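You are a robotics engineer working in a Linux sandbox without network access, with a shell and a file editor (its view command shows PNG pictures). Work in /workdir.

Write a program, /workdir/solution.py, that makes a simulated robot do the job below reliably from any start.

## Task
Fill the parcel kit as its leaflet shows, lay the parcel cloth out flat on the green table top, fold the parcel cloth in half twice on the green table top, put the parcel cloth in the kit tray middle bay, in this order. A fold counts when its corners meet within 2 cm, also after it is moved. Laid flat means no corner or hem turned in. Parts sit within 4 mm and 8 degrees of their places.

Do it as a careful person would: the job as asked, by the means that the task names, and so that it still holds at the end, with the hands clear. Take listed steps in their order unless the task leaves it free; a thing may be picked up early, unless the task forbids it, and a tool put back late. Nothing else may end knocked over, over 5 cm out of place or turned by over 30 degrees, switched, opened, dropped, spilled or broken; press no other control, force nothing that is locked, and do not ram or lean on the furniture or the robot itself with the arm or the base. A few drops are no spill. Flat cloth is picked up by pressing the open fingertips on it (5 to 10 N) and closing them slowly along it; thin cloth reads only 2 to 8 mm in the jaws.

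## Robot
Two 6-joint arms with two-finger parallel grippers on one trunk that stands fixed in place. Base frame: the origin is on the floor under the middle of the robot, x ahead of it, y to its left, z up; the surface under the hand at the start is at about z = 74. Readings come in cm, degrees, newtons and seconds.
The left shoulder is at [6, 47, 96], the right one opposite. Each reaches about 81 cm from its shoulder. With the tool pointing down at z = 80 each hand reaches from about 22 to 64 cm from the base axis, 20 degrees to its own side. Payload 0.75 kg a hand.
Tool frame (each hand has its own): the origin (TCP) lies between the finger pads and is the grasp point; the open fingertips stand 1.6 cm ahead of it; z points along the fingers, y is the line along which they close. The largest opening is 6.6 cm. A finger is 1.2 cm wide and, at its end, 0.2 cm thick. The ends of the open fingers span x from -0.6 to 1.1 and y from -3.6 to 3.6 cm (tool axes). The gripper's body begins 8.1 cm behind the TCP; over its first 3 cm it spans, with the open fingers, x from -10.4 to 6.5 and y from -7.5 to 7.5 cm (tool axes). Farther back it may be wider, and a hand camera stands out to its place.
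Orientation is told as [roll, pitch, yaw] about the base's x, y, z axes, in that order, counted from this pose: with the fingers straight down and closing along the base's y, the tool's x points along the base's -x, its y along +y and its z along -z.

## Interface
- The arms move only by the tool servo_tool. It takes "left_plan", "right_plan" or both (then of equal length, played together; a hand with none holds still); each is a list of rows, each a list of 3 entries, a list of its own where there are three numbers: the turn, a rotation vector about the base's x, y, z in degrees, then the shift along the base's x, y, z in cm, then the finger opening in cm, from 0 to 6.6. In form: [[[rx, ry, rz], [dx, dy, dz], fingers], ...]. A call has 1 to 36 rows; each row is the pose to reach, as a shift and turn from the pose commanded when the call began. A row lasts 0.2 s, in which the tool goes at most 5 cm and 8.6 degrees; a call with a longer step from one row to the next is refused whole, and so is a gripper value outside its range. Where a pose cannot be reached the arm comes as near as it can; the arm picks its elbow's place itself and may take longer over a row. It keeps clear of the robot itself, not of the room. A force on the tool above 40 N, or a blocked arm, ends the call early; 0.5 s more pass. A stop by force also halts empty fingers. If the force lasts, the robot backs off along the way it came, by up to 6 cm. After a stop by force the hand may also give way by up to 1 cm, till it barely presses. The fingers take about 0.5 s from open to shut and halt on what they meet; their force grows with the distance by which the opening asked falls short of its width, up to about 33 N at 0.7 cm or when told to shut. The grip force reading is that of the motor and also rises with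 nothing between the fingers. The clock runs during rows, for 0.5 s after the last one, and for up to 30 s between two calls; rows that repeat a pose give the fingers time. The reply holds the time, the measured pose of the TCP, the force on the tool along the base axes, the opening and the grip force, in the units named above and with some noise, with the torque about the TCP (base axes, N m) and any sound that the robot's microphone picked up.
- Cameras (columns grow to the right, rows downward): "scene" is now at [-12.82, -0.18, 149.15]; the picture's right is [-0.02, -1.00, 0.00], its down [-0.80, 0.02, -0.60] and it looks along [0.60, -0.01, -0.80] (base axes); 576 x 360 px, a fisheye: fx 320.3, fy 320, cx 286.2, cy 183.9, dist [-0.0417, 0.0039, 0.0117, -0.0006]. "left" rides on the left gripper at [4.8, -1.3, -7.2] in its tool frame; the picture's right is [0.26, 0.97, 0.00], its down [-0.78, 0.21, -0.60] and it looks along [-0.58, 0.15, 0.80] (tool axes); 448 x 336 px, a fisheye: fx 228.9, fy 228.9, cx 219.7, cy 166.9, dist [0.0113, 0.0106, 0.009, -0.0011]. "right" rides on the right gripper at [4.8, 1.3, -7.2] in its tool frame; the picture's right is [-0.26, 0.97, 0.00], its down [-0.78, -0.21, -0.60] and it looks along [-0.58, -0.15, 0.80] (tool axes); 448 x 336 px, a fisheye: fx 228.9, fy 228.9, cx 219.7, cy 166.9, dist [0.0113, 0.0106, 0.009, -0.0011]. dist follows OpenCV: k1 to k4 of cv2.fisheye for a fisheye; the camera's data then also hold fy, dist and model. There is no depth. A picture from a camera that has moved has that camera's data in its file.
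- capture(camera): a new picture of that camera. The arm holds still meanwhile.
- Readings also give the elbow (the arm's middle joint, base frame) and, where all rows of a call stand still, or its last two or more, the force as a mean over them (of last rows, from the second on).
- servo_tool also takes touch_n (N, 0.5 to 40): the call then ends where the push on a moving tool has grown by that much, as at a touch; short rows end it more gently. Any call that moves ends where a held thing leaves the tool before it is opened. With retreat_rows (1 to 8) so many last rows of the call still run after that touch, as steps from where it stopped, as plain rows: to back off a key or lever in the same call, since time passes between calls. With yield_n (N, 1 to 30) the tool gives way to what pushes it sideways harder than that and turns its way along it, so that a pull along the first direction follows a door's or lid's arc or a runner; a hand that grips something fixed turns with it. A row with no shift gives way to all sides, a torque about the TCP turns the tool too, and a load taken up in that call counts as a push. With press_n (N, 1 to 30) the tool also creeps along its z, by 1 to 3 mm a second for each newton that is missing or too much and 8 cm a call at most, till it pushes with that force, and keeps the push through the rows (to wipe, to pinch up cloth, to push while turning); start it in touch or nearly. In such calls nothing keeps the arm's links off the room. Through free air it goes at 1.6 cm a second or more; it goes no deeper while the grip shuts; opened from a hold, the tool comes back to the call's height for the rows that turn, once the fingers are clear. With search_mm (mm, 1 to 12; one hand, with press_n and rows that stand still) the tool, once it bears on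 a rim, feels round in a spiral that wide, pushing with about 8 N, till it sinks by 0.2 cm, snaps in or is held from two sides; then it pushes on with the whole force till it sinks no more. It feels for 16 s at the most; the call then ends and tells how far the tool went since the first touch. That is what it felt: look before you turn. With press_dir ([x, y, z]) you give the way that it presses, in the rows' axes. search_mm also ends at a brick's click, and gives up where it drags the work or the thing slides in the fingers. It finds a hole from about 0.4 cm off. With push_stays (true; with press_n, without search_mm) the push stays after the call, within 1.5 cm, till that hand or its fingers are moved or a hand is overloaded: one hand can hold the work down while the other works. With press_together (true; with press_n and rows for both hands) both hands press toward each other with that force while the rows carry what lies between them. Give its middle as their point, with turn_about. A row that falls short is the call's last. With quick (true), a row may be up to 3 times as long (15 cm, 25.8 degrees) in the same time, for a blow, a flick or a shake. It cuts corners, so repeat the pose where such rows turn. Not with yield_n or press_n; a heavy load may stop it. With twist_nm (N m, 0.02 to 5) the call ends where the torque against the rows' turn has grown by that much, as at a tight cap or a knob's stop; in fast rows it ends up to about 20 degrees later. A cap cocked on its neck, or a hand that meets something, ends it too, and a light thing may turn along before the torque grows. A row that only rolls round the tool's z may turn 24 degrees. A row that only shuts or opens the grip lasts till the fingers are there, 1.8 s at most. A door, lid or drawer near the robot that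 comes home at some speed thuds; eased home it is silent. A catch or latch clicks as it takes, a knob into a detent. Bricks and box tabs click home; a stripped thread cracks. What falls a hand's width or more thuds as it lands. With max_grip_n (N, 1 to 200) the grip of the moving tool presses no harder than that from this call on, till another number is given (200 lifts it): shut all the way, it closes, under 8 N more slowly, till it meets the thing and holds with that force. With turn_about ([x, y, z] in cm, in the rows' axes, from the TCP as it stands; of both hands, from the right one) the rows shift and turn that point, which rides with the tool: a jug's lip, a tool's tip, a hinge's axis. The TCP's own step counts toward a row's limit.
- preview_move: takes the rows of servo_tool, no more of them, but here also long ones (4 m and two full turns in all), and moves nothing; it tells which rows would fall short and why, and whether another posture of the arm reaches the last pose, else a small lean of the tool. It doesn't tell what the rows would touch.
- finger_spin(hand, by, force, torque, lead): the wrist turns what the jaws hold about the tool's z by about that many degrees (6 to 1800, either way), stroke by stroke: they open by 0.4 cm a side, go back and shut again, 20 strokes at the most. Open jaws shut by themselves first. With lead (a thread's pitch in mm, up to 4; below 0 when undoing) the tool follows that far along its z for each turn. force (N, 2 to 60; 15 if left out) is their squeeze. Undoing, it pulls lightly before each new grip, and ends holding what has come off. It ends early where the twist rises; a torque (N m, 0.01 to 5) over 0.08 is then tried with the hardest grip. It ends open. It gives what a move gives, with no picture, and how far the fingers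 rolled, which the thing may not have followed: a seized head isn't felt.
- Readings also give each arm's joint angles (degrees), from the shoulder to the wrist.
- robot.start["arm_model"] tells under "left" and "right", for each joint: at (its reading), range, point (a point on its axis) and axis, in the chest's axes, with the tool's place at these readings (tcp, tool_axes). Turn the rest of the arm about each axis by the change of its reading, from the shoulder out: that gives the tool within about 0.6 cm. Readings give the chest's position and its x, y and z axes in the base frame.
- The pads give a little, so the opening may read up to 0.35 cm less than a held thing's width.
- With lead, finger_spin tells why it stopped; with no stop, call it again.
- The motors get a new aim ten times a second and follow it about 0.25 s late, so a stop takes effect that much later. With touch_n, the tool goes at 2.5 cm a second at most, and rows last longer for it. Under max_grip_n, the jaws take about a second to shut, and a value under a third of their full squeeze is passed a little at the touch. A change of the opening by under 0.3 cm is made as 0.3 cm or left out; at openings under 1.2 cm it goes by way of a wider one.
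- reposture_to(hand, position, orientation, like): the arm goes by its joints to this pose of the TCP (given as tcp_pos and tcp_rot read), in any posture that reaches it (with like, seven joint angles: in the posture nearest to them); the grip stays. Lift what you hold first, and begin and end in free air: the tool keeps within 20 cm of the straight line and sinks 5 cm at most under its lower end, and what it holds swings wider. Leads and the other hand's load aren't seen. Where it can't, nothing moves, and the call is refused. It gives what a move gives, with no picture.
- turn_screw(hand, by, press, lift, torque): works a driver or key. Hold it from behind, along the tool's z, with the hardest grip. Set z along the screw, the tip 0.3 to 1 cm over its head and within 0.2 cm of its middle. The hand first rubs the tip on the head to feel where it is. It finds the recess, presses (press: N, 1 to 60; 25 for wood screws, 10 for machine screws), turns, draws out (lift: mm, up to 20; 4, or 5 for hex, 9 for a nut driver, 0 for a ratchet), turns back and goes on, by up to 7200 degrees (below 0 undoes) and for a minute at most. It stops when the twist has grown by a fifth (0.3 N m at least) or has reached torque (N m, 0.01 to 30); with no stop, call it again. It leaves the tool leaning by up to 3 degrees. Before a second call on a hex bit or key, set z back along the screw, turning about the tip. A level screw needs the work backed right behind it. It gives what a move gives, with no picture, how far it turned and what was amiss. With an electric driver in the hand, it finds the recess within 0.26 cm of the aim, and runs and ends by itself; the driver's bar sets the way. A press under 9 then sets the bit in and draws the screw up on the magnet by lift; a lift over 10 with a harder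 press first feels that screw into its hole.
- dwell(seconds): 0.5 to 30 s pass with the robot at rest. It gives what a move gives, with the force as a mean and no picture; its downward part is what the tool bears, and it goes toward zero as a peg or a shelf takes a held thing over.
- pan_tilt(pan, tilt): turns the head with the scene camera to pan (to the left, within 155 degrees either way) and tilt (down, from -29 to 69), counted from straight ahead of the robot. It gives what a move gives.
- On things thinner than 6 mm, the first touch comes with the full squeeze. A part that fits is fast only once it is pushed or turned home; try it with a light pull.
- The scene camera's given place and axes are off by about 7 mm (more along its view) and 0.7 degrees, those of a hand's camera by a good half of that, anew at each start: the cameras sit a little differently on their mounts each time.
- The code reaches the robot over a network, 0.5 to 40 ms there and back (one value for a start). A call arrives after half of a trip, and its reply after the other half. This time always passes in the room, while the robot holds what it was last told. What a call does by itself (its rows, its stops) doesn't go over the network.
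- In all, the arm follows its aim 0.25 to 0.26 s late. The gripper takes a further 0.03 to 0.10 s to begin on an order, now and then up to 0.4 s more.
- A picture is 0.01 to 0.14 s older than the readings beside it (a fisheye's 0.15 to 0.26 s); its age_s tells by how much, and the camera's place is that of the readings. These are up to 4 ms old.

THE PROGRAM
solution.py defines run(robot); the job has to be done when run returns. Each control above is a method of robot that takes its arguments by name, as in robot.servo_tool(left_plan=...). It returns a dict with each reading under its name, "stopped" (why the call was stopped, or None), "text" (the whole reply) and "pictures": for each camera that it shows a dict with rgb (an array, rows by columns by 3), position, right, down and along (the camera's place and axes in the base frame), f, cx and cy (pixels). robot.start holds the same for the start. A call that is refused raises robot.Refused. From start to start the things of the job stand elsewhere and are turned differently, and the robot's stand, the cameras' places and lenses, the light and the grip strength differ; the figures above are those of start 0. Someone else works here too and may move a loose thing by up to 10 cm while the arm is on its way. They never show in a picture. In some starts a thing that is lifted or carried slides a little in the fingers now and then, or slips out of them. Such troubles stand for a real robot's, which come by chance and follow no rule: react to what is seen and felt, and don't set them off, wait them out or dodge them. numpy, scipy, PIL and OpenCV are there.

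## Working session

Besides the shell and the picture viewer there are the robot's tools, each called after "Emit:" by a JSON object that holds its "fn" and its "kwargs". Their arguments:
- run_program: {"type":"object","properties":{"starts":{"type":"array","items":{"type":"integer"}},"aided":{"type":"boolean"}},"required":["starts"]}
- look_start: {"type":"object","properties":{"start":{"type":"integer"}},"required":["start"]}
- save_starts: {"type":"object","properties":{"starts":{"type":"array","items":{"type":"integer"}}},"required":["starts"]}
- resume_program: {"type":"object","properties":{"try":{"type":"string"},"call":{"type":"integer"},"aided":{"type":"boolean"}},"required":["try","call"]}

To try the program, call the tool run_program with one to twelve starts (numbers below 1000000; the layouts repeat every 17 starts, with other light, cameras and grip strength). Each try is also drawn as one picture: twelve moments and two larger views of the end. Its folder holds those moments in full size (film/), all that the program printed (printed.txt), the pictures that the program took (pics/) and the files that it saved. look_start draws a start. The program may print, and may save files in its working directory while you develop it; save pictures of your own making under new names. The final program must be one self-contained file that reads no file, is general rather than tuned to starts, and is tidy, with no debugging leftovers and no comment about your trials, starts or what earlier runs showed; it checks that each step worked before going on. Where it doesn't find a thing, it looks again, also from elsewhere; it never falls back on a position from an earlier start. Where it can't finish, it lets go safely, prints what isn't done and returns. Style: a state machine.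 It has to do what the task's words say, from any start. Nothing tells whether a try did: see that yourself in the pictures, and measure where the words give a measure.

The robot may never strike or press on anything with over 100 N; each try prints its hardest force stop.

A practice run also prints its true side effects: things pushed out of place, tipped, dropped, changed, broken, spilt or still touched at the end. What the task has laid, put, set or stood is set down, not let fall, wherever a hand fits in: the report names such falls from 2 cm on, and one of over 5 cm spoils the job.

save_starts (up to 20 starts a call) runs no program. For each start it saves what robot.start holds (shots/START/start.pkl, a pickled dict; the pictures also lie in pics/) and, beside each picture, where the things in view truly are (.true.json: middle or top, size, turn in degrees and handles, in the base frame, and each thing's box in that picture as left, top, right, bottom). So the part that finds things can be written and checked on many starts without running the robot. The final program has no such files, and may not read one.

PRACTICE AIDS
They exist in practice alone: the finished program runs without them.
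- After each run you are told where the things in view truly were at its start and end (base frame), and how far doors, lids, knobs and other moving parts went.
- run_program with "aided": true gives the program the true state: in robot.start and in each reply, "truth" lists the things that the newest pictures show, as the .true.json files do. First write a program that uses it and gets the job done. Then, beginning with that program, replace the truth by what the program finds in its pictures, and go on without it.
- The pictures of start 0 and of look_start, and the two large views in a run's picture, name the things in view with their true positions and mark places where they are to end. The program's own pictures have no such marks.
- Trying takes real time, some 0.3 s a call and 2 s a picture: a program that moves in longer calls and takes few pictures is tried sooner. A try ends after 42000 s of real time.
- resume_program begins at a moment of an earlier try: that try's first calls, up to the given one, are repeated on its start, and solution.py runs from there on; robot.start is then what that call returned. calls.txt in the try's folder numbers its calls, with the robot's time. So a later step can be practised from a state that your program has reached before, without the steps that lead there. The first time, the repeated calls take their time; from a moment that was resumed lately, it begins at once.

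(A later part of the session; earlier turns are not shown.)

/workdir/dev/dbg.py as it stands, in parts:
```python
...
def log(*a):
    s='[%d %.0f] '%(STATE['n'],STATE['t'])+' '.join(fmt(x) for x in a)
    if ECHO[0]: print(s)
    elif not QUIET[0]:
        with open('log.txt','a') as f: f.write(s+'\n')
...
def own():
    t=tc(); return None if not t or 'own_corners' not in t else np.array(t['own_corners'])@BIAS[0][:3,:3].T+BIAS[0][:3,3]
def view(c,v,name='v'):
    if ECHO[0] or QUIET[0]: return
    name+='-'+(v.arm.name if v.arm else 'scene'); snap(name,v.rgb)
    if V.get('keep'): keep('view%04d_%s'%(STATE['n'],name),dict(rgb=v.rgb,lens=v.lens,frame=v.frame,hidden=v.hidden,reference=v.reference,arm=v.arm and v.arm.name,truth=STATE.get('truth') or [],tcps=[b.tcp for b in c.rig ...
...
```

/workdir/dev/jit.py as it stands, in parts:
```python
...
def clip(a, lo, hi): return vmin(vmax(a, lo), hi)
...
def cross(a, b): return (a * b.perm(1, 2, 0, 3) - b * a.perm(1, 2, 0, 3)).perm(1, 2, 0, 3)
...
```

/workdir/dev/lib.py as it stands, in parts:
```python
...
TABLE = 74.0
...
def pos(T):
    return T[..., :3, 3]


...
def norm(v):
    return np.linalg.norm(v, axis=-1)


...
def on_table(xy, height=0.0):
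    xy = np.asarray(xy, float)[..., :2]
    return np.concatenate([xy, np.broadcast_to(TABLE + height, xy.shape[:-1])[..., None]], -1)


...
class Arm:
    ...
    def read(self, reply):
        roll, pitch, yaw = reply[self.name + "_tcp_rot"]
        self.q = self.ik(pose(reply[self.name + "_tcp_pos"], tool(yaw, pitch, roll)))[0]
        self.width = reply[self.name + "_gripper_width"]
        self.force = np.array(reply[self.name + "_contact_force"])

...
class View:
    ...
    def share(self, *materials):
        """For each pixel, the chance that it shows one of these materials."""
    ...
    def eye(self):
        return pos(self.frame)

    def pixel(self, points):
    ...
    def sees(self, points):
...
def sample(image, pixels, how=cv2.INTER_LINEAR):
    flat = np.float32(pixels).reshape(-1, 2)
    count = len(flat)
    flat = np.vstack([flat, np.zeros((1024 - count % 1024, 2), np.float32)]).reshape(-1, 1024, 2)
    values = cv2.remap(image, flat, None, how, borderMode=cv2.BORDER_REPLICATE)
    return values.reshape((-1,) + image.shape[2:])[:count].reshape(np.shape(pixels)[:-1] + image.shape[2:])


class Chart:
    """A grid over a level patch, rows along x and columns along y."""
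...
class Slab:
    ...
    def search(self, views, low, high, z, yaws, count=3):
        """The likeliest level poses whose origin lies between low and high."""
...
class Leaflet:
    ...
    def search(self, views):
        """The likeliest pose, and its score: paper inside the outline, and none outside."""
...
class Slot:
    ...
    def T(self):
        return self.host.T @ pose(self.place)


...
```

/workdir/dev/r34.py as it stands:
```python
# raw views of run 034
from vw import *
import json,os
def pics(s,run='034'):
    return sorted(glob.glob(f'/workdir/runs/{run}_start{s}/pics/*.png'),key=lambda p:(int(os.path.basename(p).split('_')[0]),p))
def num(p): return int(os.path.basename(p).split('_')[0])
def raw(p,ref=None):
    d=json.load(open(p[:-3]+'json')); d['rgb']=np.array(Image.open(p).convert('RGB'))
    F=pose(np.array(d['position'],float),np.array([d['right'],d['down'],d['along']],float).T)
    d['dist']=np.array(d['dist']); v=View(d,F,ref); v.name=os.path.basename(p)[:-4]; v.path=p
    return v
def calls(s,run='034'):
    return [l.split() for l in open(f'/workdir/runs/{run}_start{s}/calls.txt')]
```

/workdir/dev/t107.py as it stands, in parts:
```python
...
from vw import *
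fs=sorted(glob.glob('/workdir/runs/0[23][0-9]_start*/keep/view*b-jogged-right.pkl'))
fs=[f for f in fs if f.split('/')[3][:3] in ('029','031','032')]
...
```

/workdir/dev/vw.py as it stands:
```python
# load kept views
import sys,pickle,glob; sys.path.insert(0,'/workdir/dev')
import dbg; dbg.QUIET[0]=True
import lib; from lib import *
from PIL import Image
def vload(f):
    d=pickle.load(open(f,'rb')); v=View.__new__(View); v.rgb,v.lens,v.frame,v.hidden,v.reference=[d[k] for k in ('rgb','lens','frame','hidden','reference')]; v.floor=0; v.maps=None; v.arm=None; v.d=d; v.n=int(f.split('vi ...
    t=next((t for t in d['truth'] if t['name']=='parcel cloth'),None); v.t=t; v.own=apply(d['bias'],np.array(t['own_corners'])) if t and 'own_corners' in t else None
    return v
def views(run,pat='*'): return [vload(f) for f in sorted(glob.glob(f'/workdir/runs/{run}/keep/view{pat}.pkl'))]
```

View /workdir/pics/t108.png

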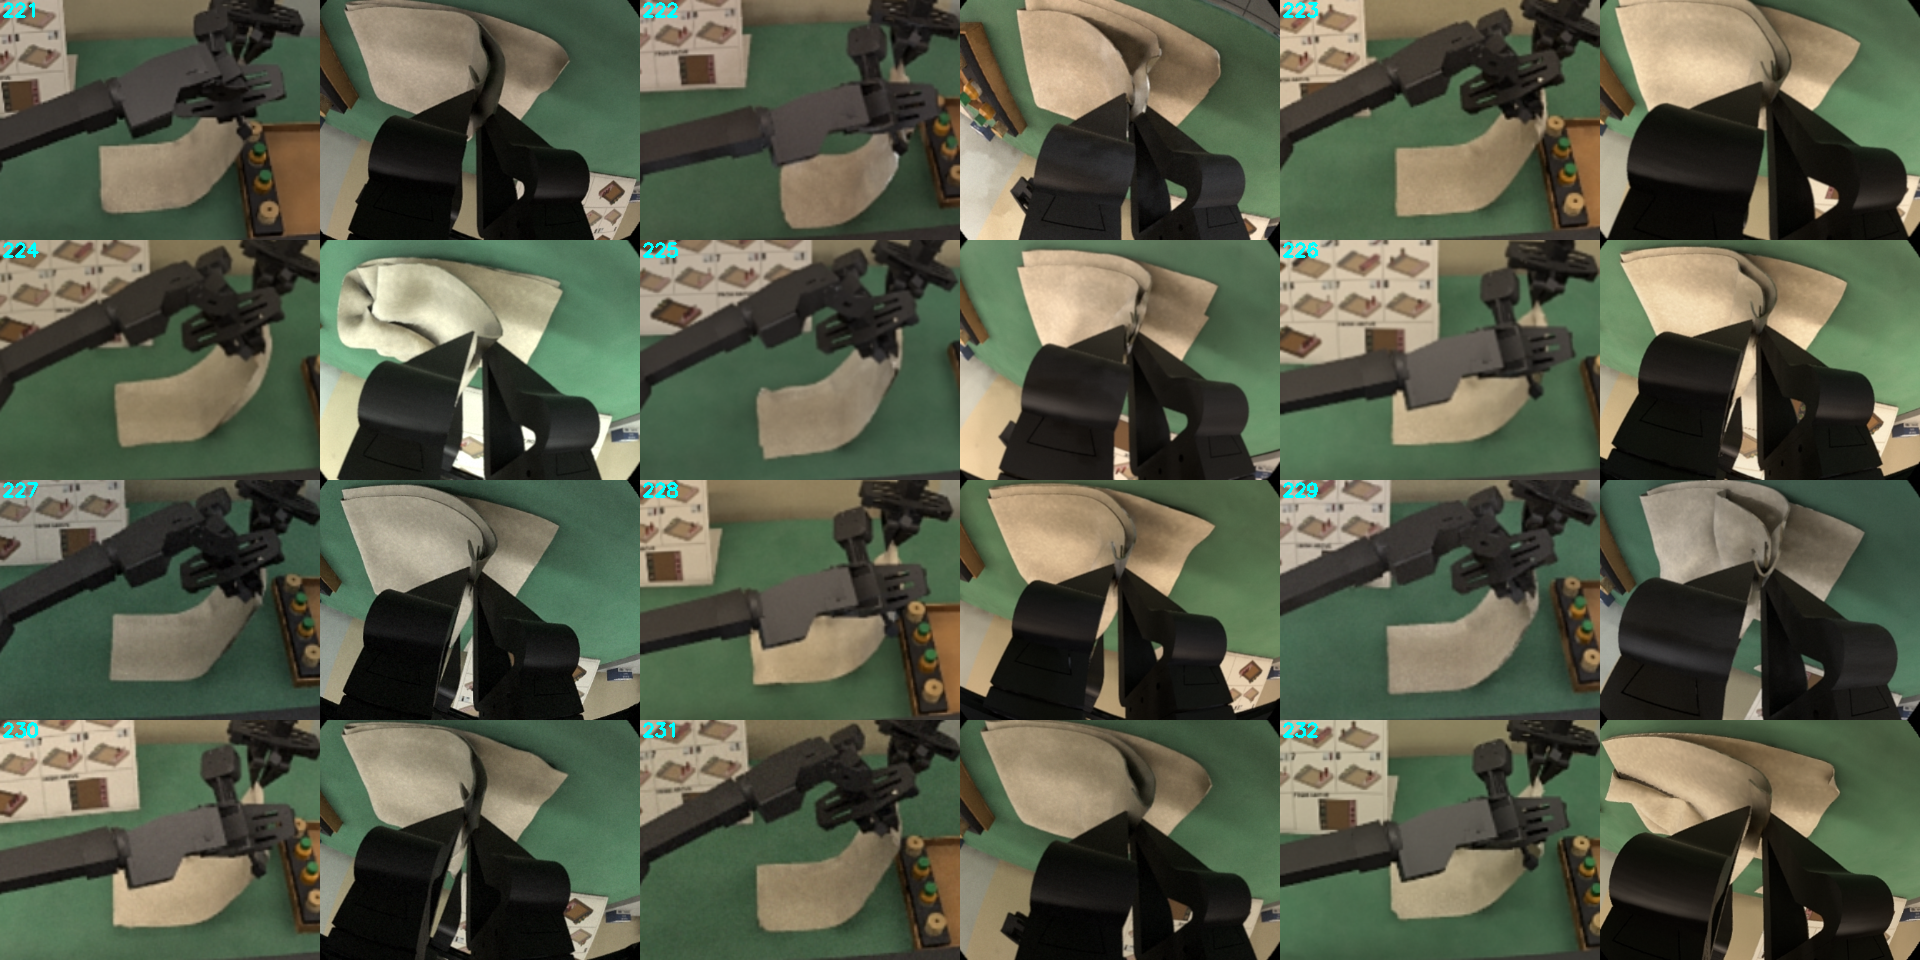

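```bash
cd /workdir/dev; tail -5 ../runs/034_start224/calls.txt; cat t60.py | head -30; cat > t109.py <<'EOF'
import glob,re,json,numpy as np
np.set_printoptions(suppress=True,linewidth=250,precision=1,floatmode='fixed',sign=' ')
for d in sorted(glob.glob('/workdir/runs/0[23][0-9]_start*')):
    if int(d.split('/')[-1][:3])<27: continue
    try: L=open(d+'/log.txt').read().splitlines()
    except Exception: continue
    ks=[i for i,l in enumerate(L) if 'STATE fold over' in l]
    for k in ks:
        out=[]
        for l in L[k+1:]:
            if ' STATE ' in l: break
            if ' lifted ' in l: out.append(l.split('lifted')[1])
            if ' level ' in l: out.append(l.split('level')[1][:40])
            m=re.search(r'XP (before|taken|drawn|aim) .*?rel (\[\[.*?\]\])',l)
            if m:
                C=np.array(json.loads(m[2]))
                if m[1]=='before': out.append('c2-c3 %s'%(C[2]-C[3]))
                else: out.append('%s z2 %.1f z3 %.1f d %.1f'%(m[1],C[2,2],C[3,2],np.linalg.norm(C[2]-C[3])))
                if m[1] in('taken','aim') and 'tool' in l: out.append(l.split('tool')[1][-14:])
        print(d.split('/')[-1],' | '.join(out))
EOF
python3 t109.py | cut -c1-420
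```

```text
531 1064.7 s servo_tool
532 1067.2 s servo_tool
533 1071.2 s servo_tool
534 1071.2 s capture
535 1075.7 s servo_tool
# fold / stow history: t60.py RUN "starts" [names]
import sys,re,numpy as np
np.set_printoptions(suppress=True,linewidth=200,precision=1)
def rows(run,s):
    out=[]
    for l in open(f'/workdir/runs/{run}_start{s}/log.txt'):
        m=re.match(r'\[(\d+) \d+\] XP (\S+(?: fold| slide)?) spread (\S+) \(3d (\S+)\) rel (.*?) mean \[(.*?)\]',l)
        if m:
            C=np.array([float(x) for x in re.findall(r'-?\d+\.\d+',m[5])]).reshape(4,3); C[:,:2]+=[float(x) for x in m[6].split()]
            out.append((m[2],int(m[1]),C))
        elif ' lifted ' in l: out.append(('lift',0,' '.join(l.split()[3:])))
    return out
if __name__=='__main__':
  for s in sys.argv[2].split():
    R=rows(sys.argv[1],s); print('==',s); k0=next((i for i,r in enumerate(R) if r[0]=='f-taken'),1)-1
    for name,n,C in R[k0:]:
        if name=='lift': print('     lift',C); continue
        if len(sys.argv)>3 and name not in sys.argv[3].split(','): continue
        d=lambda i,j:C[i]-C[j]; far=np.linalg.norm(C[:,None]-C,axis=-1); H=np.linalg.norm(C[:,None,:2]-C[:,:2],axis=-1)
        if far.max()>12:
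            P=[(0,1),(3,2)] if far[0,1]<far[0,3] else [(0,3),(1,2)]
            print('  %4d %-12s'%(n,name),*['c%d-c%d %s'%(j,i,d(j,i)) for i,j in P])
        else:
            o=np.argsort(C[:,2]); print('  %4d %-12s %.1f/%.1f'%(n,name,H.max(),far.max()),*['c%d %s'%(k,C[k]-np.r_[C[0,:2],0]) for k in range(4)])
029_start123  ((left 0.20 table -0.10 rise 0.21) (rig |  0 ((left 4.40 0.41) (right 4.40 0.43))
029_start124  ((left 0.20 table 0.05 rise 0.21) (righ |  0 ((left 4.40 0.42) (right 4.40 0.28))
029_start125  ((left 0.20 table 0.17 rise 0.15) (righ |  0 ((left 4.40 0.42) (right 4.40 0.23))
029_start126  ((left 0.20 table -0.04 rise 0.17) (rig |  0 ((left 4.40 0.42) (right 4.40 0.23))
029_start127  ((left 0.20 table -0.00 rise 0.23) (rig |  0 ((left 4.40 0.70) (right 4.40 0.22))
029_start129  ((left 0.20 table -0.05 rise 0.21) (rig |  0 ((left 4.40 0.50) (right 4.40 0.97))
029_start132  ((left 0.20 table -0.05 rise 0.22) (rig |  0 ((left 4.40 0.42) (right 4.40 0.44))
029_start133  ((left 0.20 table -0.12 rise 0.24) (rig |  0 ((left 4.40 0.51) (right 4.40 0.22))
031_start136  ((left 0.20 table -0.04 rise 0.23) (rig |  0 ((left 4.40 0.52) (right 4.40 1.07))
031_start137  ((left 0.20 table -0.05 rise 0.18) (rig |  0 ((left 4.40 0.47) (right 4.40 1.08))
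031_start138  ((left 0.20 table 0.02 rise 0.17) (righ |  0 ((left 4.40 0.34) (right 4.40 0.42))
031_start139  ((left 0.20 table -0.06 rise 0.21) (rig |  0 ((left 4.40 0.43) (right 4.40 0.33))
031_start141  ((left 0.20 table 0.00 rise 0.17) (righ |  0 ((left 4.40 0.40) (right 4.40 0.31))
031_start145  ((left 0.20 table 0.09 rise 0.16) (righ |  0 ((left 4.40 0.51) (right 4.40 0.75))
031_start146  ((left 0.20 table -0.08 rise 0.19) (rig |  0 ((left 4.40 0.35) (right 4.40 0.46))
031_start147  ((left 0.20 table -0.21 rise 0.20) (rig |  0 ((left 4.40 0.39) (right 4.40 1.01))
031_start148  ((left 0.20 table 0.01 rise 0.21) (righ |  0 ((left 4.40 0.29) (right 4.40 0.77))
031_start165  ((left 0.20 table -0.01 rise 0.23) (rig |  0 ((left 4.40 0.50) (right 4.40 0.43))
032_start179  ((left 0.20 table 0.06 rise 0.18) (righ |  0 ((left 4.40 0.49) (right 4.40 0.78))
032_start182  ((left 0.20 table -0.04 rise 0.22) (rig |  0 ((left 4.40 0.53) (right 4.40 1.02))
032_start199  ((left 0.20 table 0.02 rise 0.19) (righ |  0 ((left 4.40 0.46) (right 4.40 0.18))
033_start206  ((left 0.20 table -0.01 rise 0.22) (rig |  0 ((left 4.40 0.49) (right 4.40 1.01))
033_start208  ((left 0.20 table -0.13 rise 0.25) (rig |  0 ((left 4.40 0.47) (right 4.40 0.40))
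033_start210  ((left 0.20 table -0.01 rise 0.18) (rig |  0 ((left 4.40 0.53) (right 4.40 0.23))
033_start220  ((left 0.20 table -0.08 rise 0.23) (rig |  0 ((left 4.40 0.46) (right 4.40 0.43))
```

```bash
cd /workdir/dev; cat > t109.py <<'EOF'
import glob,re,json,numpy as np
from t60 import rows
np.set_printoptions(suppress=True,linewidth=250,precision=1,floatmode='fixed',sign=' ')
for d in sorted(glob.glob('/workdir/runs/0[23][0-9]_start*')):
    run,s=d.split('/')[-1].split('_start')
    if int(run)<25: continue
    try: R=rows(run,s)
    except Exception: continue
    for k,r in enumerate(R):
        if r[0]=='taken':
            G={}
            for q in R[max(0,k-4):k+6]: G.setdefault(q[0],q[2])
            if 'drawn' not in G or 'before' not in G: continue
            B=G['before']; a,b=np.argsort(B[:,1])[:2]; a,b=sorted((a,b),key=lambda i:B[i,2])
            print(run,s,R[k-1][2][:24],'low-top',B[a]-B[b],*['%s z %.1f %.1f d %s'%(n,G[n][a,2],G[n][b,2],G[n][a]-G[n][b]) for n in ('taken','drawn','aim') if n in G])
EOF
python3 t109.py | cut -c1-260; cat > t110.py <<'EOF'
# approach views of the left hand before fold 2 in run 034, rectified about the ear
from r34 import *
K={221:811,222:633,223:444,224:496,225:420,226:469,227:462,228:511,229:550,230:605,231:610,232:625}
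rows=[]
for s,n in K.items():
    im=np.array(Image.open(f'/workdir/runs/034_start{s}/pics/{n}_left.png').convert('RGB'))
    im=cv2.resize(im[0:240,60:380],None,fx=1.5,fy=1.5,interpolation=cv2.INTER_CUBIC); cv2.putText(im,str(s),(2,16),0,.6,(0,255,255),2); rows.append(im)
Image.fromarray(np.vstack([np.hstack(rows[i:i+4]) for i in range(0,len(rows),4)])).save('/workdir/pics/t110.png')
EOF
python3 t110.py
```

```text
026 111 0 ((left 4.70 0.30) (rig low-top [ 0.7 -2.2 -0.3] taken z 1.5 2.2 d [-0.5 -0.2 -0.7] drawn z 21.2 21.6 d [-0.5 -0.5 -0.4] aim z 5.4 5.8 d [-0.6 -0.3 -0.4]
026 112 2 ((left 3.70 0.24)) low-top [ 0.8  0.2 -0.6] taken z 0.1 1.4 d [ 1.2 -2.5 -1.3] drawn z 14.0 21.7 d [13.0 -1.7 -7.7] aim z 1.6 5.0 d [11.3 -8.1 -3.4]
026 114 0 ((left 4.70 0.36) (rig low-top [ 1.4 -0.3  0.0] taken z 1.6 2.4 d [ 1.3  0.5 -0.8] drawn z 22.0 22.8 d [ 1.3 -0.3 -0.8] aim z 5.9 6.7 d [ 1.2  0.1 -0.8]
026 115 2 ((left 4.50 0.39)) low-top [ 0.2  0.0 -0.9] taken z 1.6 1.5 d [-0.8  0.1  0.1] drawn z 21.3 21.6 d [-0.6  0.2 -0.3] aim z 5.2 5.2 d [-0.7  0.3  0.0]
026 116 0 ((left 4.70 0.49) (rig low-top [ 0.9 -0.2  0.0] taken z 1.7 1.8 d [ 0.5  0.6 -0.1] drawn z 21.2 21.7 d [ 0.7  0.2 -0.5] aim z 5.0 5.5 d [ 0.6  0.5 -0.5]
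026 117 1 ((left 4.20 0.32)) low-top [ 0.6 -0.7 -0.4] taken z 2.0 2.3 d [ 1.6  0.1 -0.3] drawn z 21.9 21.9 d [ 1.5 -0.3  0.0] aim z 5.7 6.0 d [ 1.5 -0.1 -0.3]
026 120 0 ((left 4.70 0.37) (rig low-top [ 0.9  0.4 -0.1] taken z 1.5 2.5 d [ 0.6  0.5 -1.0] drawn z 22.1 23.3 d [ 0.1 -0.7 -1.2] aim z 5.3 6.5 d [ 0.5  0.0 -1.2]
026 121 0 ((left 4.70 0.51) (rig low-top [ 0.5 -0.3 -0.4] taken z 1.9 2.4 d [ 0.4  0.8 -0.5] drawn z 22.5 23.8 d [ 0.1  0.0 -1.3] aim z 5.3 6.2 d [ 0.4  0.5 -0.9]
026 122 1 ((left 4.20 0.36)) low-top [ 0.7 -0.6 -0.3] taken z 2.0 2.7 d [-0.4  0.1 -0.7] drawn z 21.5 22.2 d [-0.3 -0.4 -0.7] aim z 5.3 6.0 d [-0.5 -0.1 -0.7]
029 123 0 ((left 4.40 0.41) (rig low-top [ 0.6  0.4 -0.3] taken z 3.0 2.5 d [ 1.1  0.6  0.5] drawn z 23.7 24.0 d [ 1.1  0.3 -0.3] aim z 6.7 6.7 d [ 1.2  0.5  0.0]
029 124 0 ((left 4.40 0.42) (rig low-top [ 0.9 -0.1  0.0] taken z 1.6 2.0 d [ 1.3  0.3 -0.4] drawn z 21.5 21.9 d [ 1.3 -0.3 -0.4] aim z 4.8 5.2 d [ 1.3  0.1 -0.4]
029 125 0 ((left 4.40 0.42) (rig low-top [-1.2  0.0  0.0] taken z 2.0 1.7 d [-0.8 -0.8  0.3] drawn z 23.2 22.2 d [-0.7  0.0  1.0] aim z 6.0 5.3 d [-0.9 -0.5  0.7]
029 126 0 ((left 4.40 0.42) (rig low-top [-1.0 -0.1  0.0] taken z 2.8 2.7 d [-0.8 -0.7  0.1] drawn z 23.8 23.3 d [-0.9 -0.3  0.5] aim z 6.7 6.2 d [-0.8 -0.6  0.5]
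029 127 0 ((left 4.40 0.70) (rig low-top [ 0.7 -0.1 -0.4] taken z 1.6 2.2 d [ 0.4  0.6 -0.6] drawn z 22.7 23.5 d [ 0.1  0.1 -0.8] aim z 5.2 5.8 d [ 0.2  0.5 -0.6]
029 129 0 ((left 4.40 0.50) (rig low-top [ 0.7  0.0 -0.1] taken z 1.3 1.5 d [ 0.6  0.7 -0.2] drawn z 21.3 21.9 d [ 0.9  0.2 -0.6] aim z 4.7 5.3 d [ 0.7  0.6 -0.6]
029 132 0 ((left 4.40 0.42) (rig low-top [ 0.5  0.6 -0.7] taken z 2.0 2.5 d [ 0.4  0.1 -0.5] drawn z 22.8 23.4 d [ 0.5 -0.2 -0.6] aim z 6.2 6.8 d [ 0.6  0.2 -0.6]
029 133 0 ((left 4.40 0.51) (rig low-top [ 0.7 -0.1  0.0] taken z 1.8 2.0 d [ 0.3  0.6 -0.2] drawn z 21.5 22.1 d [ 0.7  0.2 -0.6] aim z 5.1 5.7 d [ 0.5  0.5 -0.6]
031 136 0 ((left 4.40 0.52) (rig low-top [ 0.8 -0.1 -0.1] taken z 1.9 2.1 d [ 0.4  0.8 -0.2] drawn z 21.5 22.3 d [ 0.5  0.3 -0.8] aim z 5.0 5.6 d [ 0.5  0.5 -0.6]
031 137 0 ((left 4.40 0.47) (rig low-top [-1.0 -0.4  0.0] taken z 2.3 2.1 d [-0.8 -0.4  0.2] drawn z 23.6 22.9 d [-0.7  0.0  0.7] aim z 6.2 5.6 d [-0.8 -0.3  0.6]
031 138 0 ((left 4.40 0.34) (rig low-top [ 0.7  0.4 -0.3] taken z 1.7 2.3 d [ 0.3  0.5 -0.6] drawn z 22.0 23.1 d [ 0.1 -0.5 -1.1] aim z 4.6 6.0 d [ 0.5  0.1 -1.4]
031 139 0 ((left 4.40 0.43) (rig low-top [ 0.9  0.3 -0.2] taken z 3.0 3.4 d [ 1.1  0.4 -0.4] drawn z 23.1 23.9 d [ 0.9 -0.3 -0.8] aim z 6.2 6.8 d [ 1.0  0.2 -0.6]
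031 141 0 ((left 4.40 0.40) (rig low-top [ 0.6  0.3 -0.1] taken z 1.3 2.5 d [ 0.7  0.1 -1.2] drawn z 21.3 22.7 d [ 0.4 -1.1 -1.4] aim z 5.0 6.8 d [ 0.1 -0.4 -1.8]
031 145 0 ((left 4.40 0.51) (rig low-top [ 0.3 -0.4 -0.1] taken z 1.4 1.9 d [ 0.1  0.7 -0.5] drawn z 22.1 23.1 d [ 0.0  0.0 -1.0] aim z 5.0 5.9 d [ 0.2  0.5 -0.9]
031 146 0 ((left 4.40 0.35) (rig low-top [ 0.5  0.6 -0.1] taken z 2.0 2.4 d [ 0.1  0.9 -0.4] drawn z 21.9 23.1 d [ 0.0  0.1 -1.2] aim z 4.9 6.1 d [ 0.3  0.6 -1.2]
031 147 0 ((left 4.40 0.39) (rig low-top [-0.8 -0.3  0.0] taken z 2.6 2.0 d [-0.8 -0.4  0.6] drawn z 23.4 22.6 d [-0.6  0.3  0.8] aim z 6.4 5.8 d [-0.6  0.1  0.6]
031 148 0 ((left 4.40 0.29) (rig low-top [-2.0 -1.6  0.0] taken z 1.9 1.7 d [-3.0 -0.2  0.2] drawn z 22.2 21.3 d [-2.7  0.7  0.9] aim z 5.5 5.0 d [-2.8 -0.4  0.5]
031 165 0 ((left 4.40 0.50) (rig low-top [ 0.6 -0.1  0.0] taken z 1.6 1.8 d [ 0.4  0.5 -0.2] drawn z 21.9 22.5 d [ 0.4 -0.1 -0.6] aim z 5.1 5.7 d [ 0.5  0.2 -0.6]
032 179 0 ((left 4.40 0.49) (rig low-top [ 0.8 -0.1 -0.5] taken z 1.9 2.2 d [ 0.6  0.8 -0.3] drawn z 22.4 23.4 d [ 0.4  0.1 -1.0] aim z 5.6 6.3 d [ 0.6  0.5 -0.7]
032 182 0 ((left 4.40 0.53) (rig low-top [ 0.6 -0.2 -0.6] taken z 2.4 3.2 d [ 0.1  0.8 -0.8] drawn z 22.2 23.5 d [ 0.0 -0.4 -1.3] aim z 5.3 6.6 d [ 0.3  0.4 -1.3]
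032 199 0 ((left 4.40 0.46) (rig low-top [ 0.6 -0.1  0.0] taken z 2.0 2.1 d [ 0.5  0.5 -0.1] drawn z 21.4 21.9 d [ 0.4  0.2 -0.5] aim z 5.3 5.7 d [ 0.4  0.4 -0.4]
033 206 0 ((left 4.40 0.49) (rig low-top [ 0.6 -0.1 -0.4] taken z 1.9 2.3 d [ 0.3  0.7 -0.4] drawn z 22.3 23.3 d [ 0.3 -0.1 -1.0] aim z 5.2 6.0 d [ 0.4  0.4 -0.8]
033 208 0 ((left 4.40 0.47) (rig low-top [ 0.3 -0.4 -0.2] taken z 1.6 1.9 d [ 0.2  0.8 -0.3] drawn z 22.1 23.0 d [ 0.1  0.1 -0.9] aim z 4.8 5.5 d [ 0.2  0.6 -0.7]
033 210 0 ((left 4.40 0.53) (rig low-top [ 0.6 -0.3  0.0] taken z 1.2 1.5 d [ 0.4  0.3 -0.3] drawn z 21.4 21.8 d [ 0.5 -0.1 -0.4] aim z 4.8 5.2 d [ 0.4  0.1 -0.4]
033 220 0 ((left 4.40 0.46) (rig low-top [ 0.7  0.0 -0.1] taken z 1.9 2.2 d [ 0.4  0.7 -0.3] drawn z 22.5 23.5 d [ 0.3  0.0 -1.0] aim z 5.5 6.2 d [ 0.5  0.5 -0.7]
```

View /workdir/pics/t110.png

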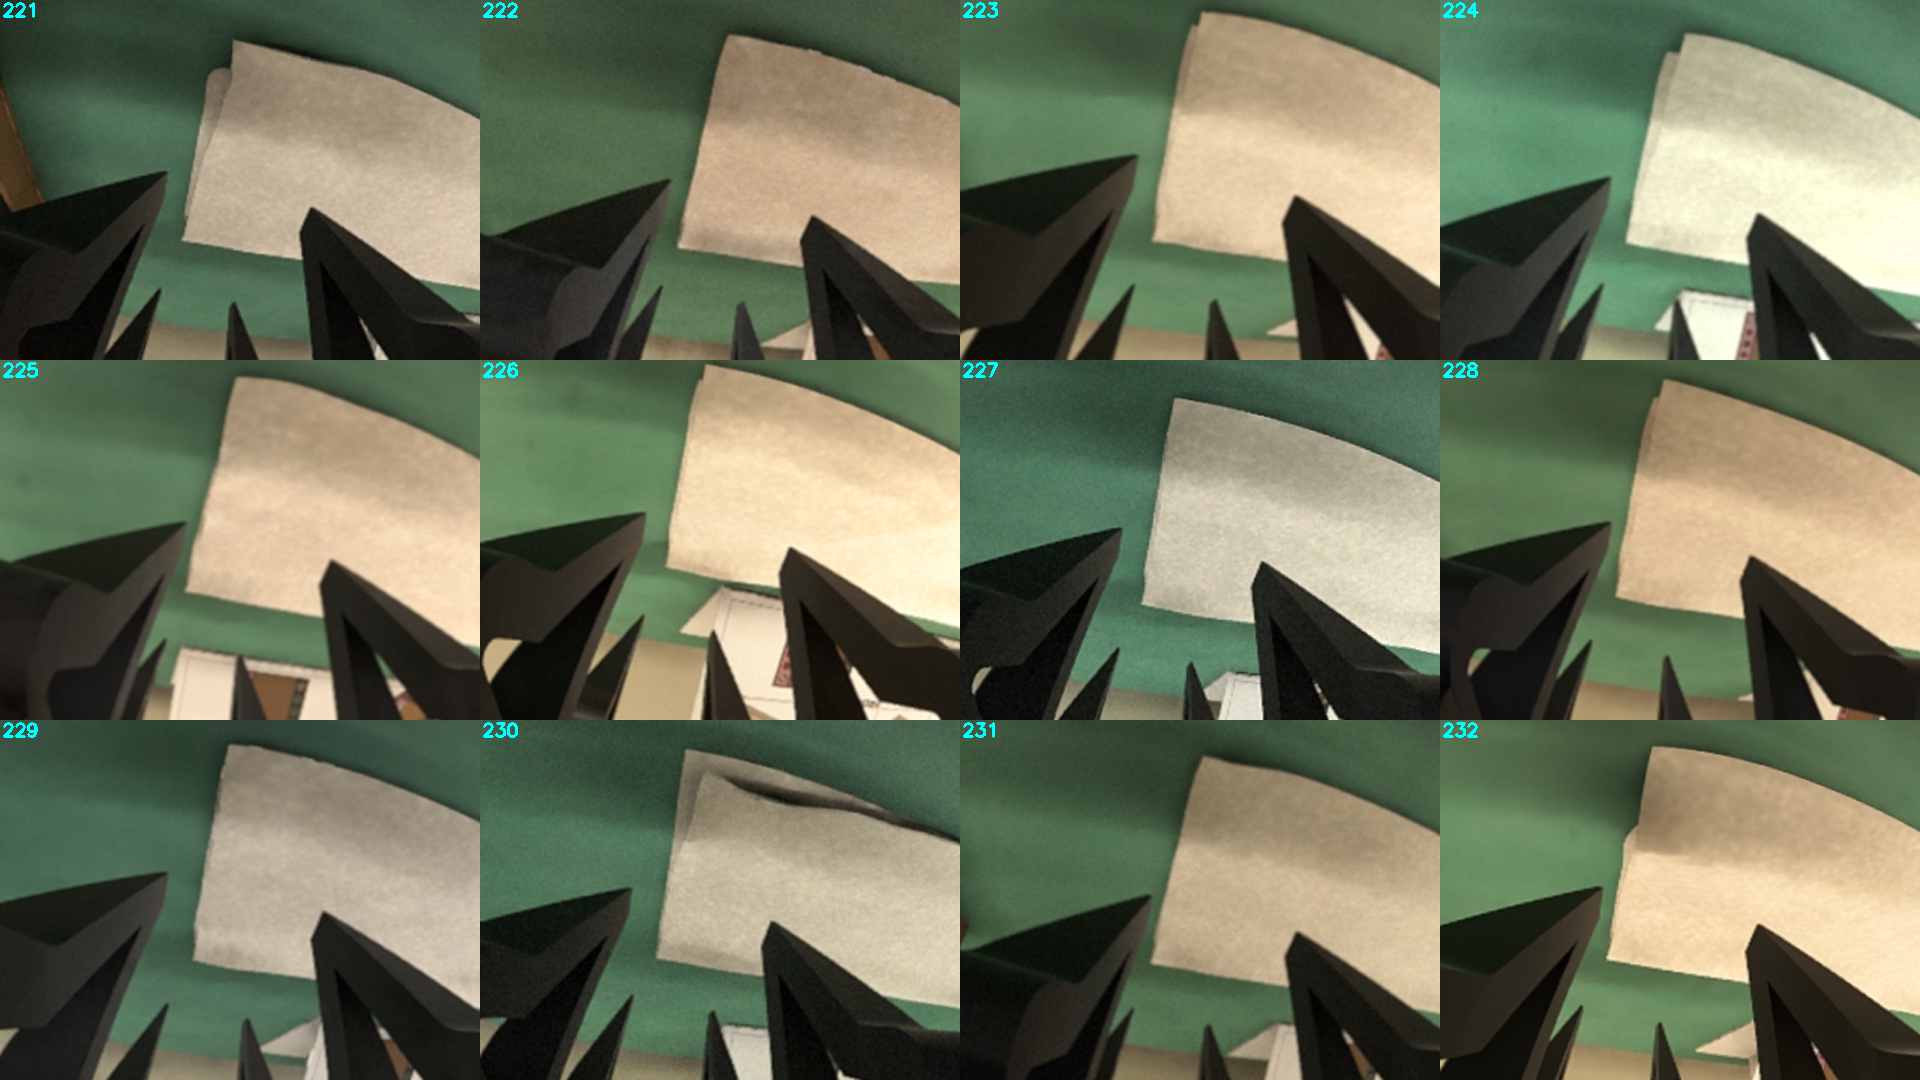

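```bash
cd /workdir/dev; cat > t111.py <<'EOF'
# hem measurement on close views
from vw import *
def hems(view, origin, axes, show=None):
    step=0.05
    chart=Chart((4,1),(13.2,9.8),step)
    points=origin+chart.xy@axes
    u=view.pixel(points); seen=view.sees(points)
    cloth=cv2.morphologyEx(np.uint8(sample(view.share("cloth","white","tinted"),u)>0.4)&seen,cv2.MORPH_OPEN,np.ones((5,5)))
    light=sample(np.log(view.rgb.sum(-1,dtype=np.float32)+12),u)
    light=cv2.GaussianBlur(light,(0,0),1.2)
    fall=(np.roll(light,3,0)-np.roll(light,-3,0))
    ok=cv2.erode(np.uint8(seen),np.ones((9,9)))>0; ok[:4]=ok[-4:]=False
    xy=chart.xy
    side=np.percentile([xy[i,cloth[i]>0,1].max() for i in range(len(xy)) if cloth[i].any()],60)
    cols=np.flatnonzero((xy[0,:,1]>side-3.6)&(xy[0,:,1]<side-0.5))
    lead=np.percentile([xy[cloth[:,j]>0,j,0].max() for j in cols if cloth[:,j].any()],80)
    best=np.zeros(len(xy))
    for slope in np.linspace(-0.3,0.3,13):
        rows=np.clip(np.arange(len(xy))[:,None]+np.round(slope*(cols-cols[-1])).astype(int),0,len(xy)-1)
        f=np.where(ok[rows,cols],fall[rows,cols],0)
        best=np.maximum(best,np.percentile(f,35,axis=1))
    return side,lead,best,xy[:,0,0],cloth,fall
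if __name__=='__main__':
    fs=sorted(glob.glob('/workdir/runs/0[23][0-9]_start*/keep/view*b-jogged-right.pkl'))
    fs=[f for f in fs if f.split('/')[3][:3] in ('029','031','032')]
    tiles=[]
    for f in fs:
        v=vload(f); T=v.d['tray']; c=on_table(pos(T),1.5); out=np.sign(T[0,0])*T[:3,0]; side=np.cross(-out,Z)
        s,lead,best,xs,cloth,fall=hems(v,c,np.array([out,side]))
        Q=v.eye+(v.own-v.eye)*((TABLE+1.5-v.eye[2])/(v.own[:,2]-v.eye[2]))[:,None]
        peaks=[(round(xs[i],1),round(float(best[i]),2)) for i in range(5,len(xs)-5) if best[i]>=best[i-5:i+6].max() and best[i]>0.015]
        print(f.split('/')[3][-3:],'side %.1f (%.1f) lead %.1f (%.1f) top (%.1f)'%(s,((Q-c)@side).max(),lead,((Q-c)@out).max(),(Q[2]-c)@out),peaks)
        im=np.uint8(np.clip(128+fall*600,0,255)); im=np.dstack([im,im,np.where(cloth>0,im,im//3)])[::-1,::-1]
        im=np.ascontiguousarray(im); cv2.putText(im,f.split('/')[3][-3:],(2,178),0,.45,(0,255,255),1); tiles.append(im)
    while len(tiles)%9: tiles.append(tiles[0]*0)
    Image.fromarray(np.vstack([np.hstack(tiles[i:i+9]) for i in range(0,len(tiles),9)])).save('/workdir/pics/t111.png')
EOF
python3 t111.py
```

```text
123 side 5.6 (6.9) lead 12.9 (12.8) top (12.4) [(np.float64(4.3), 0.02), (np.float64(7.3), 0.29), (np.float64(8.9), 0.05), (np.float64(10.9), 0.05)]
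123 side 7.4 (8.7) lead 13.0 (12.8) top (12.3) [(np.float64(7.5), 0.25), (np.float64(8.8), 0.08), (np.float64(9.9), 0.05), (np.float64(11.8), 0.09), (np.float64(12.6), 0.34)]
124 side 3.5 (3.6) lead 13.1 (13.8) top (13.4) [(np.float64(4.6), 0.04), (np.float64(7.7), 0.02), (np.float64(10.3), 0.07), (np.float64(12.7), 0.02)]
124 side 5.2 (5.5) lead 13.1 (13.9) top (13.2) [(np.float64(4.6), 0.04), (np.float64(5.4), 0.02), (np.float64(10.7), 0.05), (np.float64(11.3), 0.03), (np.float64(12.6), 0.04)]
125 side 9.1 (9.1) lead 12.1 (12.1) top (10.3) [(np.float64(4.3), 0.02), (np.float64(8.1), 0.03), (np.float64(8.5), 0.02), (np.float64(10.5), 0.3), (np.float64(12.1), 1.21)]
125 side 9.2 (9.2) lead 12.2 (12.1) top (10.4) [(np.float64(4.6), 0.02), (np.float64(7.8), 0.02), (np.float64(8.7), 0.02), (np.float64(8.7), 0.02), (np.float64(10.6), 0.3), (np.float64(12.1), 1.23)]
126 side 7.8 (7.2) lead 12.6 (12.0) top (11.9) [(np.float64(4.6), 0.02), (np.float64(8.9), 0.02), (np.float64(10.3), 0.04), (np.float64(12.3), 0.73)]
126 side 9.2 (8.8) lead 12.7 (12.0) top (12.0) [(np.float64(5.0), 0.02), (np.float64(8.5), 0.03), (np.float64(8.9), 0.03), (np.float64(8.9), 0.03), (np.float64(9.4), 0.02), (np.float64(10.9), 0.07), (np.float64(12.5), 0.94)]
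127 side 7.8 (7.8) lead 12.8 (12.8) top (10.6) [(np.float64(4.4), 0.03), (np.float64(7.4), 0.02), (np.float64(8.1), 0.02), (np.float64(8.6), 0.03), (np.float64(9.2), 0.04), (np.float64(10.9), 0.68), (np.float64(11.0), 0.68), (np.float64(11.1), 0.68), (np.float64(12.1), 0.32)]
127 side 9.2 (9.6) lead 12.6 (12.7) top (10.9) [(np.float64(4.3), 0.03), (np.float64(7.4), 0.02), (np.float64(8.5), 0.03), (np.float64(9.0), 0.02), (np.float64(10.8), 1.49), (np.float64(12.1), 0.27)]
129 side 7.7 (7.6) lead 11.8 (11.7) top (10.6) [(np.float64(7.3), 0.02), (np.float64(7.8), 0.02), (np.float64(8.5), 0.03), (np.float64(10.7), 0.45), (np.float64(11.8), 1.23), (np.float64(12.7), 0.44)]
129 side 8.8 (8.7) lead 11.4 (11.8) top (10.6) [(np.float64(4.5), 0.02), (np.float64(8.0), 0.03), (np.float64(10.5), 0.18), (np.float64(11.5), 0.84), (np.float64(12.7), 0.64)]
132 side 7.3 (7.4) lead 12.1 (12.4) top (10.8) [(np.float64(8.4), 0.02), (np.float64(9.1), 0.02), (np.float64(9.7), 0.02), (np.float64(10.6), 0.24), (np.float64(12.2), 0.94)]
132 side 9.1 (9.2) lead 12.2 (12.4) top (10.8) [(np.float64(8.2), 0.02), (np.float64(9.0), 0.03), (np.float64(10.6), 0.39), (np.float64(12.1), 1.23)]
133 side 5.9 (8.1) lead 12.9 (13.2) top (13.2) [(np.float64(4.5), 0.02), (np.float64(9.7), 0.02), (np.float64(10.7), 0.04), (np.float64(11.3), 0.03), (np.float64(12.8), 0.68)]
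133 side 8.0 (9.6) lead 12.8 (12.9) top (12.7) [(np.float64(9.5), 0.02), (np.float64(9.9), 0.03), (np.float64(12.9), 0.8)]
136 side 6.3 (8.9) lead 12.6 (13.5) top (11.8) [(np.float64(4.9), 0.03), (np.float64(8.5), 0.02), (np.float64(9.5), 0.02), (np.float64(9.5), 0.02), (np.float64(9.9), 0.03), (np.float64(11.3), 0.18), (np.float64(12.8), 0.73)]
137 side 6.6 (7.2) lead 12.5 (12.5) top (11.9) [(np.float64(4.4), 0.02), (np.float64(4.8), 0.02), (np.float64(9.8), 0.03), (np.float64(12.7), 0.69)]
138 side 5.6 (9.5) lead 13.1 (13.4) top (13.4) [(np.float64(4.3), 0.02), (np.float64(8.0), 0.02), (np.float64(9.1), 0.03), (np.float64(9.7), 0.03), (np.float64(10.4), 0.04), (np.float64(11.3), 0.06), (np.float64(11.6), 0.05), (np.float64(12.1), 0.05)]
139 side 7.9 (7.9) lead 12.4 (12.5) top (12.4) [(np.float64(4.8), 0.02), (np.float64(5.1), 0.02), (np.float64(5.2), 0.02), (np.float64(8.6), 0.03), (np.float64(9.0), 0.02), (np.float64(9.4), 0.02), (np.float64(11.3), 0.03), (np.float64(12.3), 0.62)]
141 side 7.4 (7.3) lead 12.8 (12.5) top (11.8) [(np.float64(4.6), 0.02), (np.float64(5.2), 0.02), (np.float64(8.7), 0.03), (np.float64(10.7), 0.04), (np.float64(11.1), 0.04), (np.float64(12.3), 0.36), (np.float64(12.8), 0.51)]
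146 side 6.7 (9.8) lead 12.6 (12.5) top (11.1) [(np.float64(4.5), 0.02), (np.float64(8.0), 0.03), (np.float64(8.4), 0.03), (np.float64(11.9), 0.07), (np.float64(12.7), 0.9)]
147 side 8.3 (9.0) lead 12.3 (12.5) top (11.6) [(np.float64(5.0), 0.02), (np.float64(7.9), 0.02), (np.float64(8.5), 0.03), (np.float64(9.3), 0.03), (np.float64(10.0), 0.03), (np.float64(11.1), 0.38), (np.float64(12.4), 0.91)]
165 side 7.4 (8.6) lead 12.2 (12.3) top (12.0) [(np.float64(8.6), 0.03)]
179 side 7.8 (8.1) lead 12.1 (12.1) top (11.5) [(np.float64(7.6), 0.02), (np.float64(9.2), 0.02), (np.float64(10.5), 0.02), (np.float64(12.2), 1.02)]
182 side 8.2 (8.8) lead 11.9 (11.9) top (10.7) [(np.float64(6.9), 0.03), (np.float64(7.6), 0.03), (np.float64(9.6), 0.05), (np.float64(10.8), 0.21), (np.float64(11.9), 1.11)]
199 side 7.7 (7.7) lead 13.0 (12.9) top (10.8) [(np.float64(7.1), 0.03), (np.float64(8.0), 0.02), (np.float64(9.7), 0.07), (np.float64(11.0), 0.28), (np.float64(12.0), 0.12)]
```

```bash
cd /workdir/dev; cat ed.py; cat t94.py; sed -n 1,200p fake.py; grep -n "def tool" -A12 ../src/a_base.py; ls -la folds.pkl; sed -n 1,40p t103.py
```

```text
def sub(path, old, new):
    s = open(path).read()
    assert s.count(old) == 1, (path, old, s.count(old))
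    open(path, 'w').write(s.replace(old, new))
A, B, C, D, E, O, K, G, H, J = ('/workdir/src/' + n + '.py' for n in 'a_base b_vision c_calib d_rig e_find e_outline f_kit g_cloth h_cloth z_job'.split())
# every cloth state of the final build on the kinematic stand-in (needs no logs)
exec(open('/workdir/dev/t22.py').read().split('for s in eval')[0])
def cut(F,ds):
    P=[]
    for k,d in enumerate(ds): P+=[F[k]+1.41*d*unit(F[k-1]-F[k]),F[k]+1.41*d*unit(F[k-3]-F[k])] if d else [F[k]]
    return np.array(P)
def both(job):
    a=step(job,'inspect'); n=a.split('>')[1].rsplit(' ',2)[0]; b=step(job,n); print('  ',a,b,flush=True); return b.split('>')[1].rsplit(' ',2)[0]
s=int(sys.argv[1]); job=fake.make(G,s); R=job.rig.robot; c=job.cloth; c.hands.stretch=lambda p:36.8
w=Thing(next(t.shape for t in job.finder.parts if t.shape.name=='wax stick'),pose((21,0,74.8),rot(90*X))); t0=R.t; job.kit.draw_clear(w); print('draw clear',pos(w.T),R.t-t0)
t=next(t for t in R.truth if t['name']=='parcel cloth'); R.poly=cv2.convexHull(np.float32(np.array(t['corners']+t['own_corners'])[:,:2]))[:,0]
both(job); F=rect(c.place,SHORT*X,LONG*Y); R.poly=cut(F,(2.2,0,0,0))
print(step(job,'inspect')); keep=R.poly; R.poly=keep+6*Y; print(step(job,'pull'),step(job,'regain')); R.poly=keep; print(step(job,'inspect')); R.poly=keep+6*Y; print(step(job,'pull'),c.diagonal); R.poly=keep
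for k in range(0): both(job)
print(c.remedies, step(job,'spread'), step(job,'inspect'), step(job,'fetch'), step(job,'regain')); R.poly=F
while c.folds==0: both(job)
R.poly=rect(on_table(c.expected.mean(0)),15*X,42*Y); both(job)
for k in range(3):
    m=c.expected; a=c.closed; R.poly=rect(on_table((m.min(0)+m.max(0))/2),21*a,15.6*np.cross(Z,a)); n=both(job)
    if n=='square': break
    print(step(job,n))
print(step(job,'square'),step(job,'check'))
Job.SECONDS=0; R.poly=F; c.folds=0; job.run('inspect'); print('ended')
# kinematic stand-in for the robot, to catch coding errors
import sys,pickle,json; sys.path.insert(0,'/workdir/dev')
import dbg; dbg.ECHO[0]=True
import numpy as np
def make(G,s,filled=True):
    import t11
    for k in ('Rig','Finder','Kit','View','LEAFLET','Heap','Chart'): setattr(t11,k,G[k])
    rig,f,kit=t11.build(s); start=rig.robot.start
    truth=json.load(open(f'/workdir/shots/{s}/pics/000_scene.true.json'))['things']
    from scipy.spatial.transform import Rotation as Ro
    class Fake:
        class Refused(Exception): pass
        def __init__(s): s.start=start; s.T={a.name:a.park.copy() for a in rig.arms}; s.w={a.name:6.6 for a in rig.arms}; s.t=0
        def reply(s,**k):
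            r=dict(time=s.t,stopped=None,text='',truth=truth,**k)
            for n,T in s.T.items():
                r[n+'_tcp_pos']=T[:3,3].tolist(); r[n+'_tcp_rot']=Ro.from_matrix(T[:3,:3]@G['DOWN']).as_euler('xyz',True).tolist(); r[n+'_gripper_width']=max(s.w[n],.45); r[n+'_contact_force']=[0,0,0]
            return r
        def servo_tool(s,left_plan=None,right_plan=None,**o):
            for n,p in (('left',left_plan),('right',right_plan)):
                if p:
                    assert len(p)<=36
                    a=np.array([[0]*6]+[r[0]+r[1] for r in p]); d=np.diff(a,axis=0); assert G['norm'](d[:,3:]).max()<5.01 and G['norm'](d[:,:3]).max()<8.7
                    s.T[n]=G['pose'](s.T[n][:3,3]+p[-1][1],G['rot'](p[-1][0])@s.T[n][:3,:3]); s.w[n]=p[-1][2]
            s.t+=.5+.2*len(left_plan or right_plan); return s.reply()
        def capture(s,camera):
            p=dict(start['pictures'][camera])
            if getattr(s,'poly',None) is not None:
                import cv2
                h,w=p['rgb'].shape[:2]; a=getattr(rig,camera,None); F=a.tcp@a.mount if a else G['camera_pose'](p)
                uv=np.stack(np.meshgrid(np.arange(w),np.arange(h)),-1).reshape(-1,1,2).astype(np.float64)
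                d=cv2.fisheye.undistortPoints(uv,np.array([[p['f'],0,p['cx']],[0,p['fy'],p['cy']],[0,0,1]]),np.array(p['dist'],float))[:,0]
                d=np.c_[d,np.ones(len(d))]@F[:3,:3].T; P=F[:3,3]+d*((74.15-F[2,3])/np.minimum(d[:,2],-1e-3))[:,None]
                m=np.zeros((2000,2000),np.uint8); cv2.fillPoly(m,[np.int32((np.array(s.poly)[:,:2]+(0,100))*10)],1)
                c=np.clip(np.int32((P[:,:2]+(0,100))*10),0,1999); ins=m[c[:,1],c[:,0]].reshape(h,w,1)
                p['rgb']=np.uint8(np.where(ins,(215,205,180),(85,125,95)))
                if a:
                    v=G['View'](p,F); [v.hide(G['apply'](a.tcp,x)) for x in G['finger_points'](a.width,(1.6,-5,-7))]; p['rgb'][v.hidden>0]=(40,40,36)
            return s.reply(pictures={camera:p})
        def pan_tilt(s,**k): return s.reply()
        def dwell(s,**k): return s.reply()
    rig.robot=Fake()
    for a in rig.arms: a.command=a.park.copy(); a.trail[:]=0; a.learn=lambda m:None
    job=G['Job'].__new__(G['Job']); job.__init__(rig.robot); job.rig,job.finder,job.kit=rig,f,kit; job.cloth=G['Cloth'](rig,f); f.front=max(17.9,f.tray.T[0,3]-17); f.overview=lambda: None; f.follow=lambda *a: None; rig.robot.truth=truth
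    for a in rig.arms+[None]: rig.picture(a)
    while kit.slot and filled:
        sl=kit.slot; t=next(t for t in rig.things if t.shape is not None and getattr(t.shape,'name','')==sl.shape.name and not t.placed); t.T,t.placed,sl.thing=sl.T,True,t
    return job
if __name__=='__main__':
    G={'__name__':'x'}; exec(compile(open('/workdir/solution.py').read(),'/workdir/solution.py','exec'),G)
    for s in eval(sys.argv[1]):
        job=make(G,s); print('==',s,job.STATES[sys.argv[2] if len(sys.argv)>2 else 'finish'](job))
102:def tool(yaw, pitch=0.0, roll=0.0):
103-    """Tool orientation; a positive pitch raises the hand camera's side."""
104-    return turn(2, yaw) @ turn(1, pitch) @ turn(0, roll) @ DOWN
105-
106-
107-def swing(a, b):
108-    """The shortest rotation that takes direction a to direction b."""
109-    axis = np.cross(a, b)
110-    return rot(unit(axis) * np.degrees(np.arctan2(norm(axis), a @ b)))
111-
112-
113-def mesh(*axes):
114-    return np.stack(np.meshgrid(*axes, indexing="ij"), -1).reshape(-1, len(axes))
-rw-r--r-- 1 agent agent 35359 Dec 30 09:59 folds.pkl
from m1 import sheet
R='runs/034_start%d/pics/%s.png'
L=[(224,'496_left'),(224,'510_scene'),(224,'512_left'),(232,'625_left'),(232,'638_scene'),(232,'640_left'),(223,'444_left'),(223,'456_scene'),(223,'458_left'),(222,'633_left'),(222,'660_scene'),(222,'662_left')]
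sheet([R%x for x in L],'pics/t103.png',3,1.25)
```

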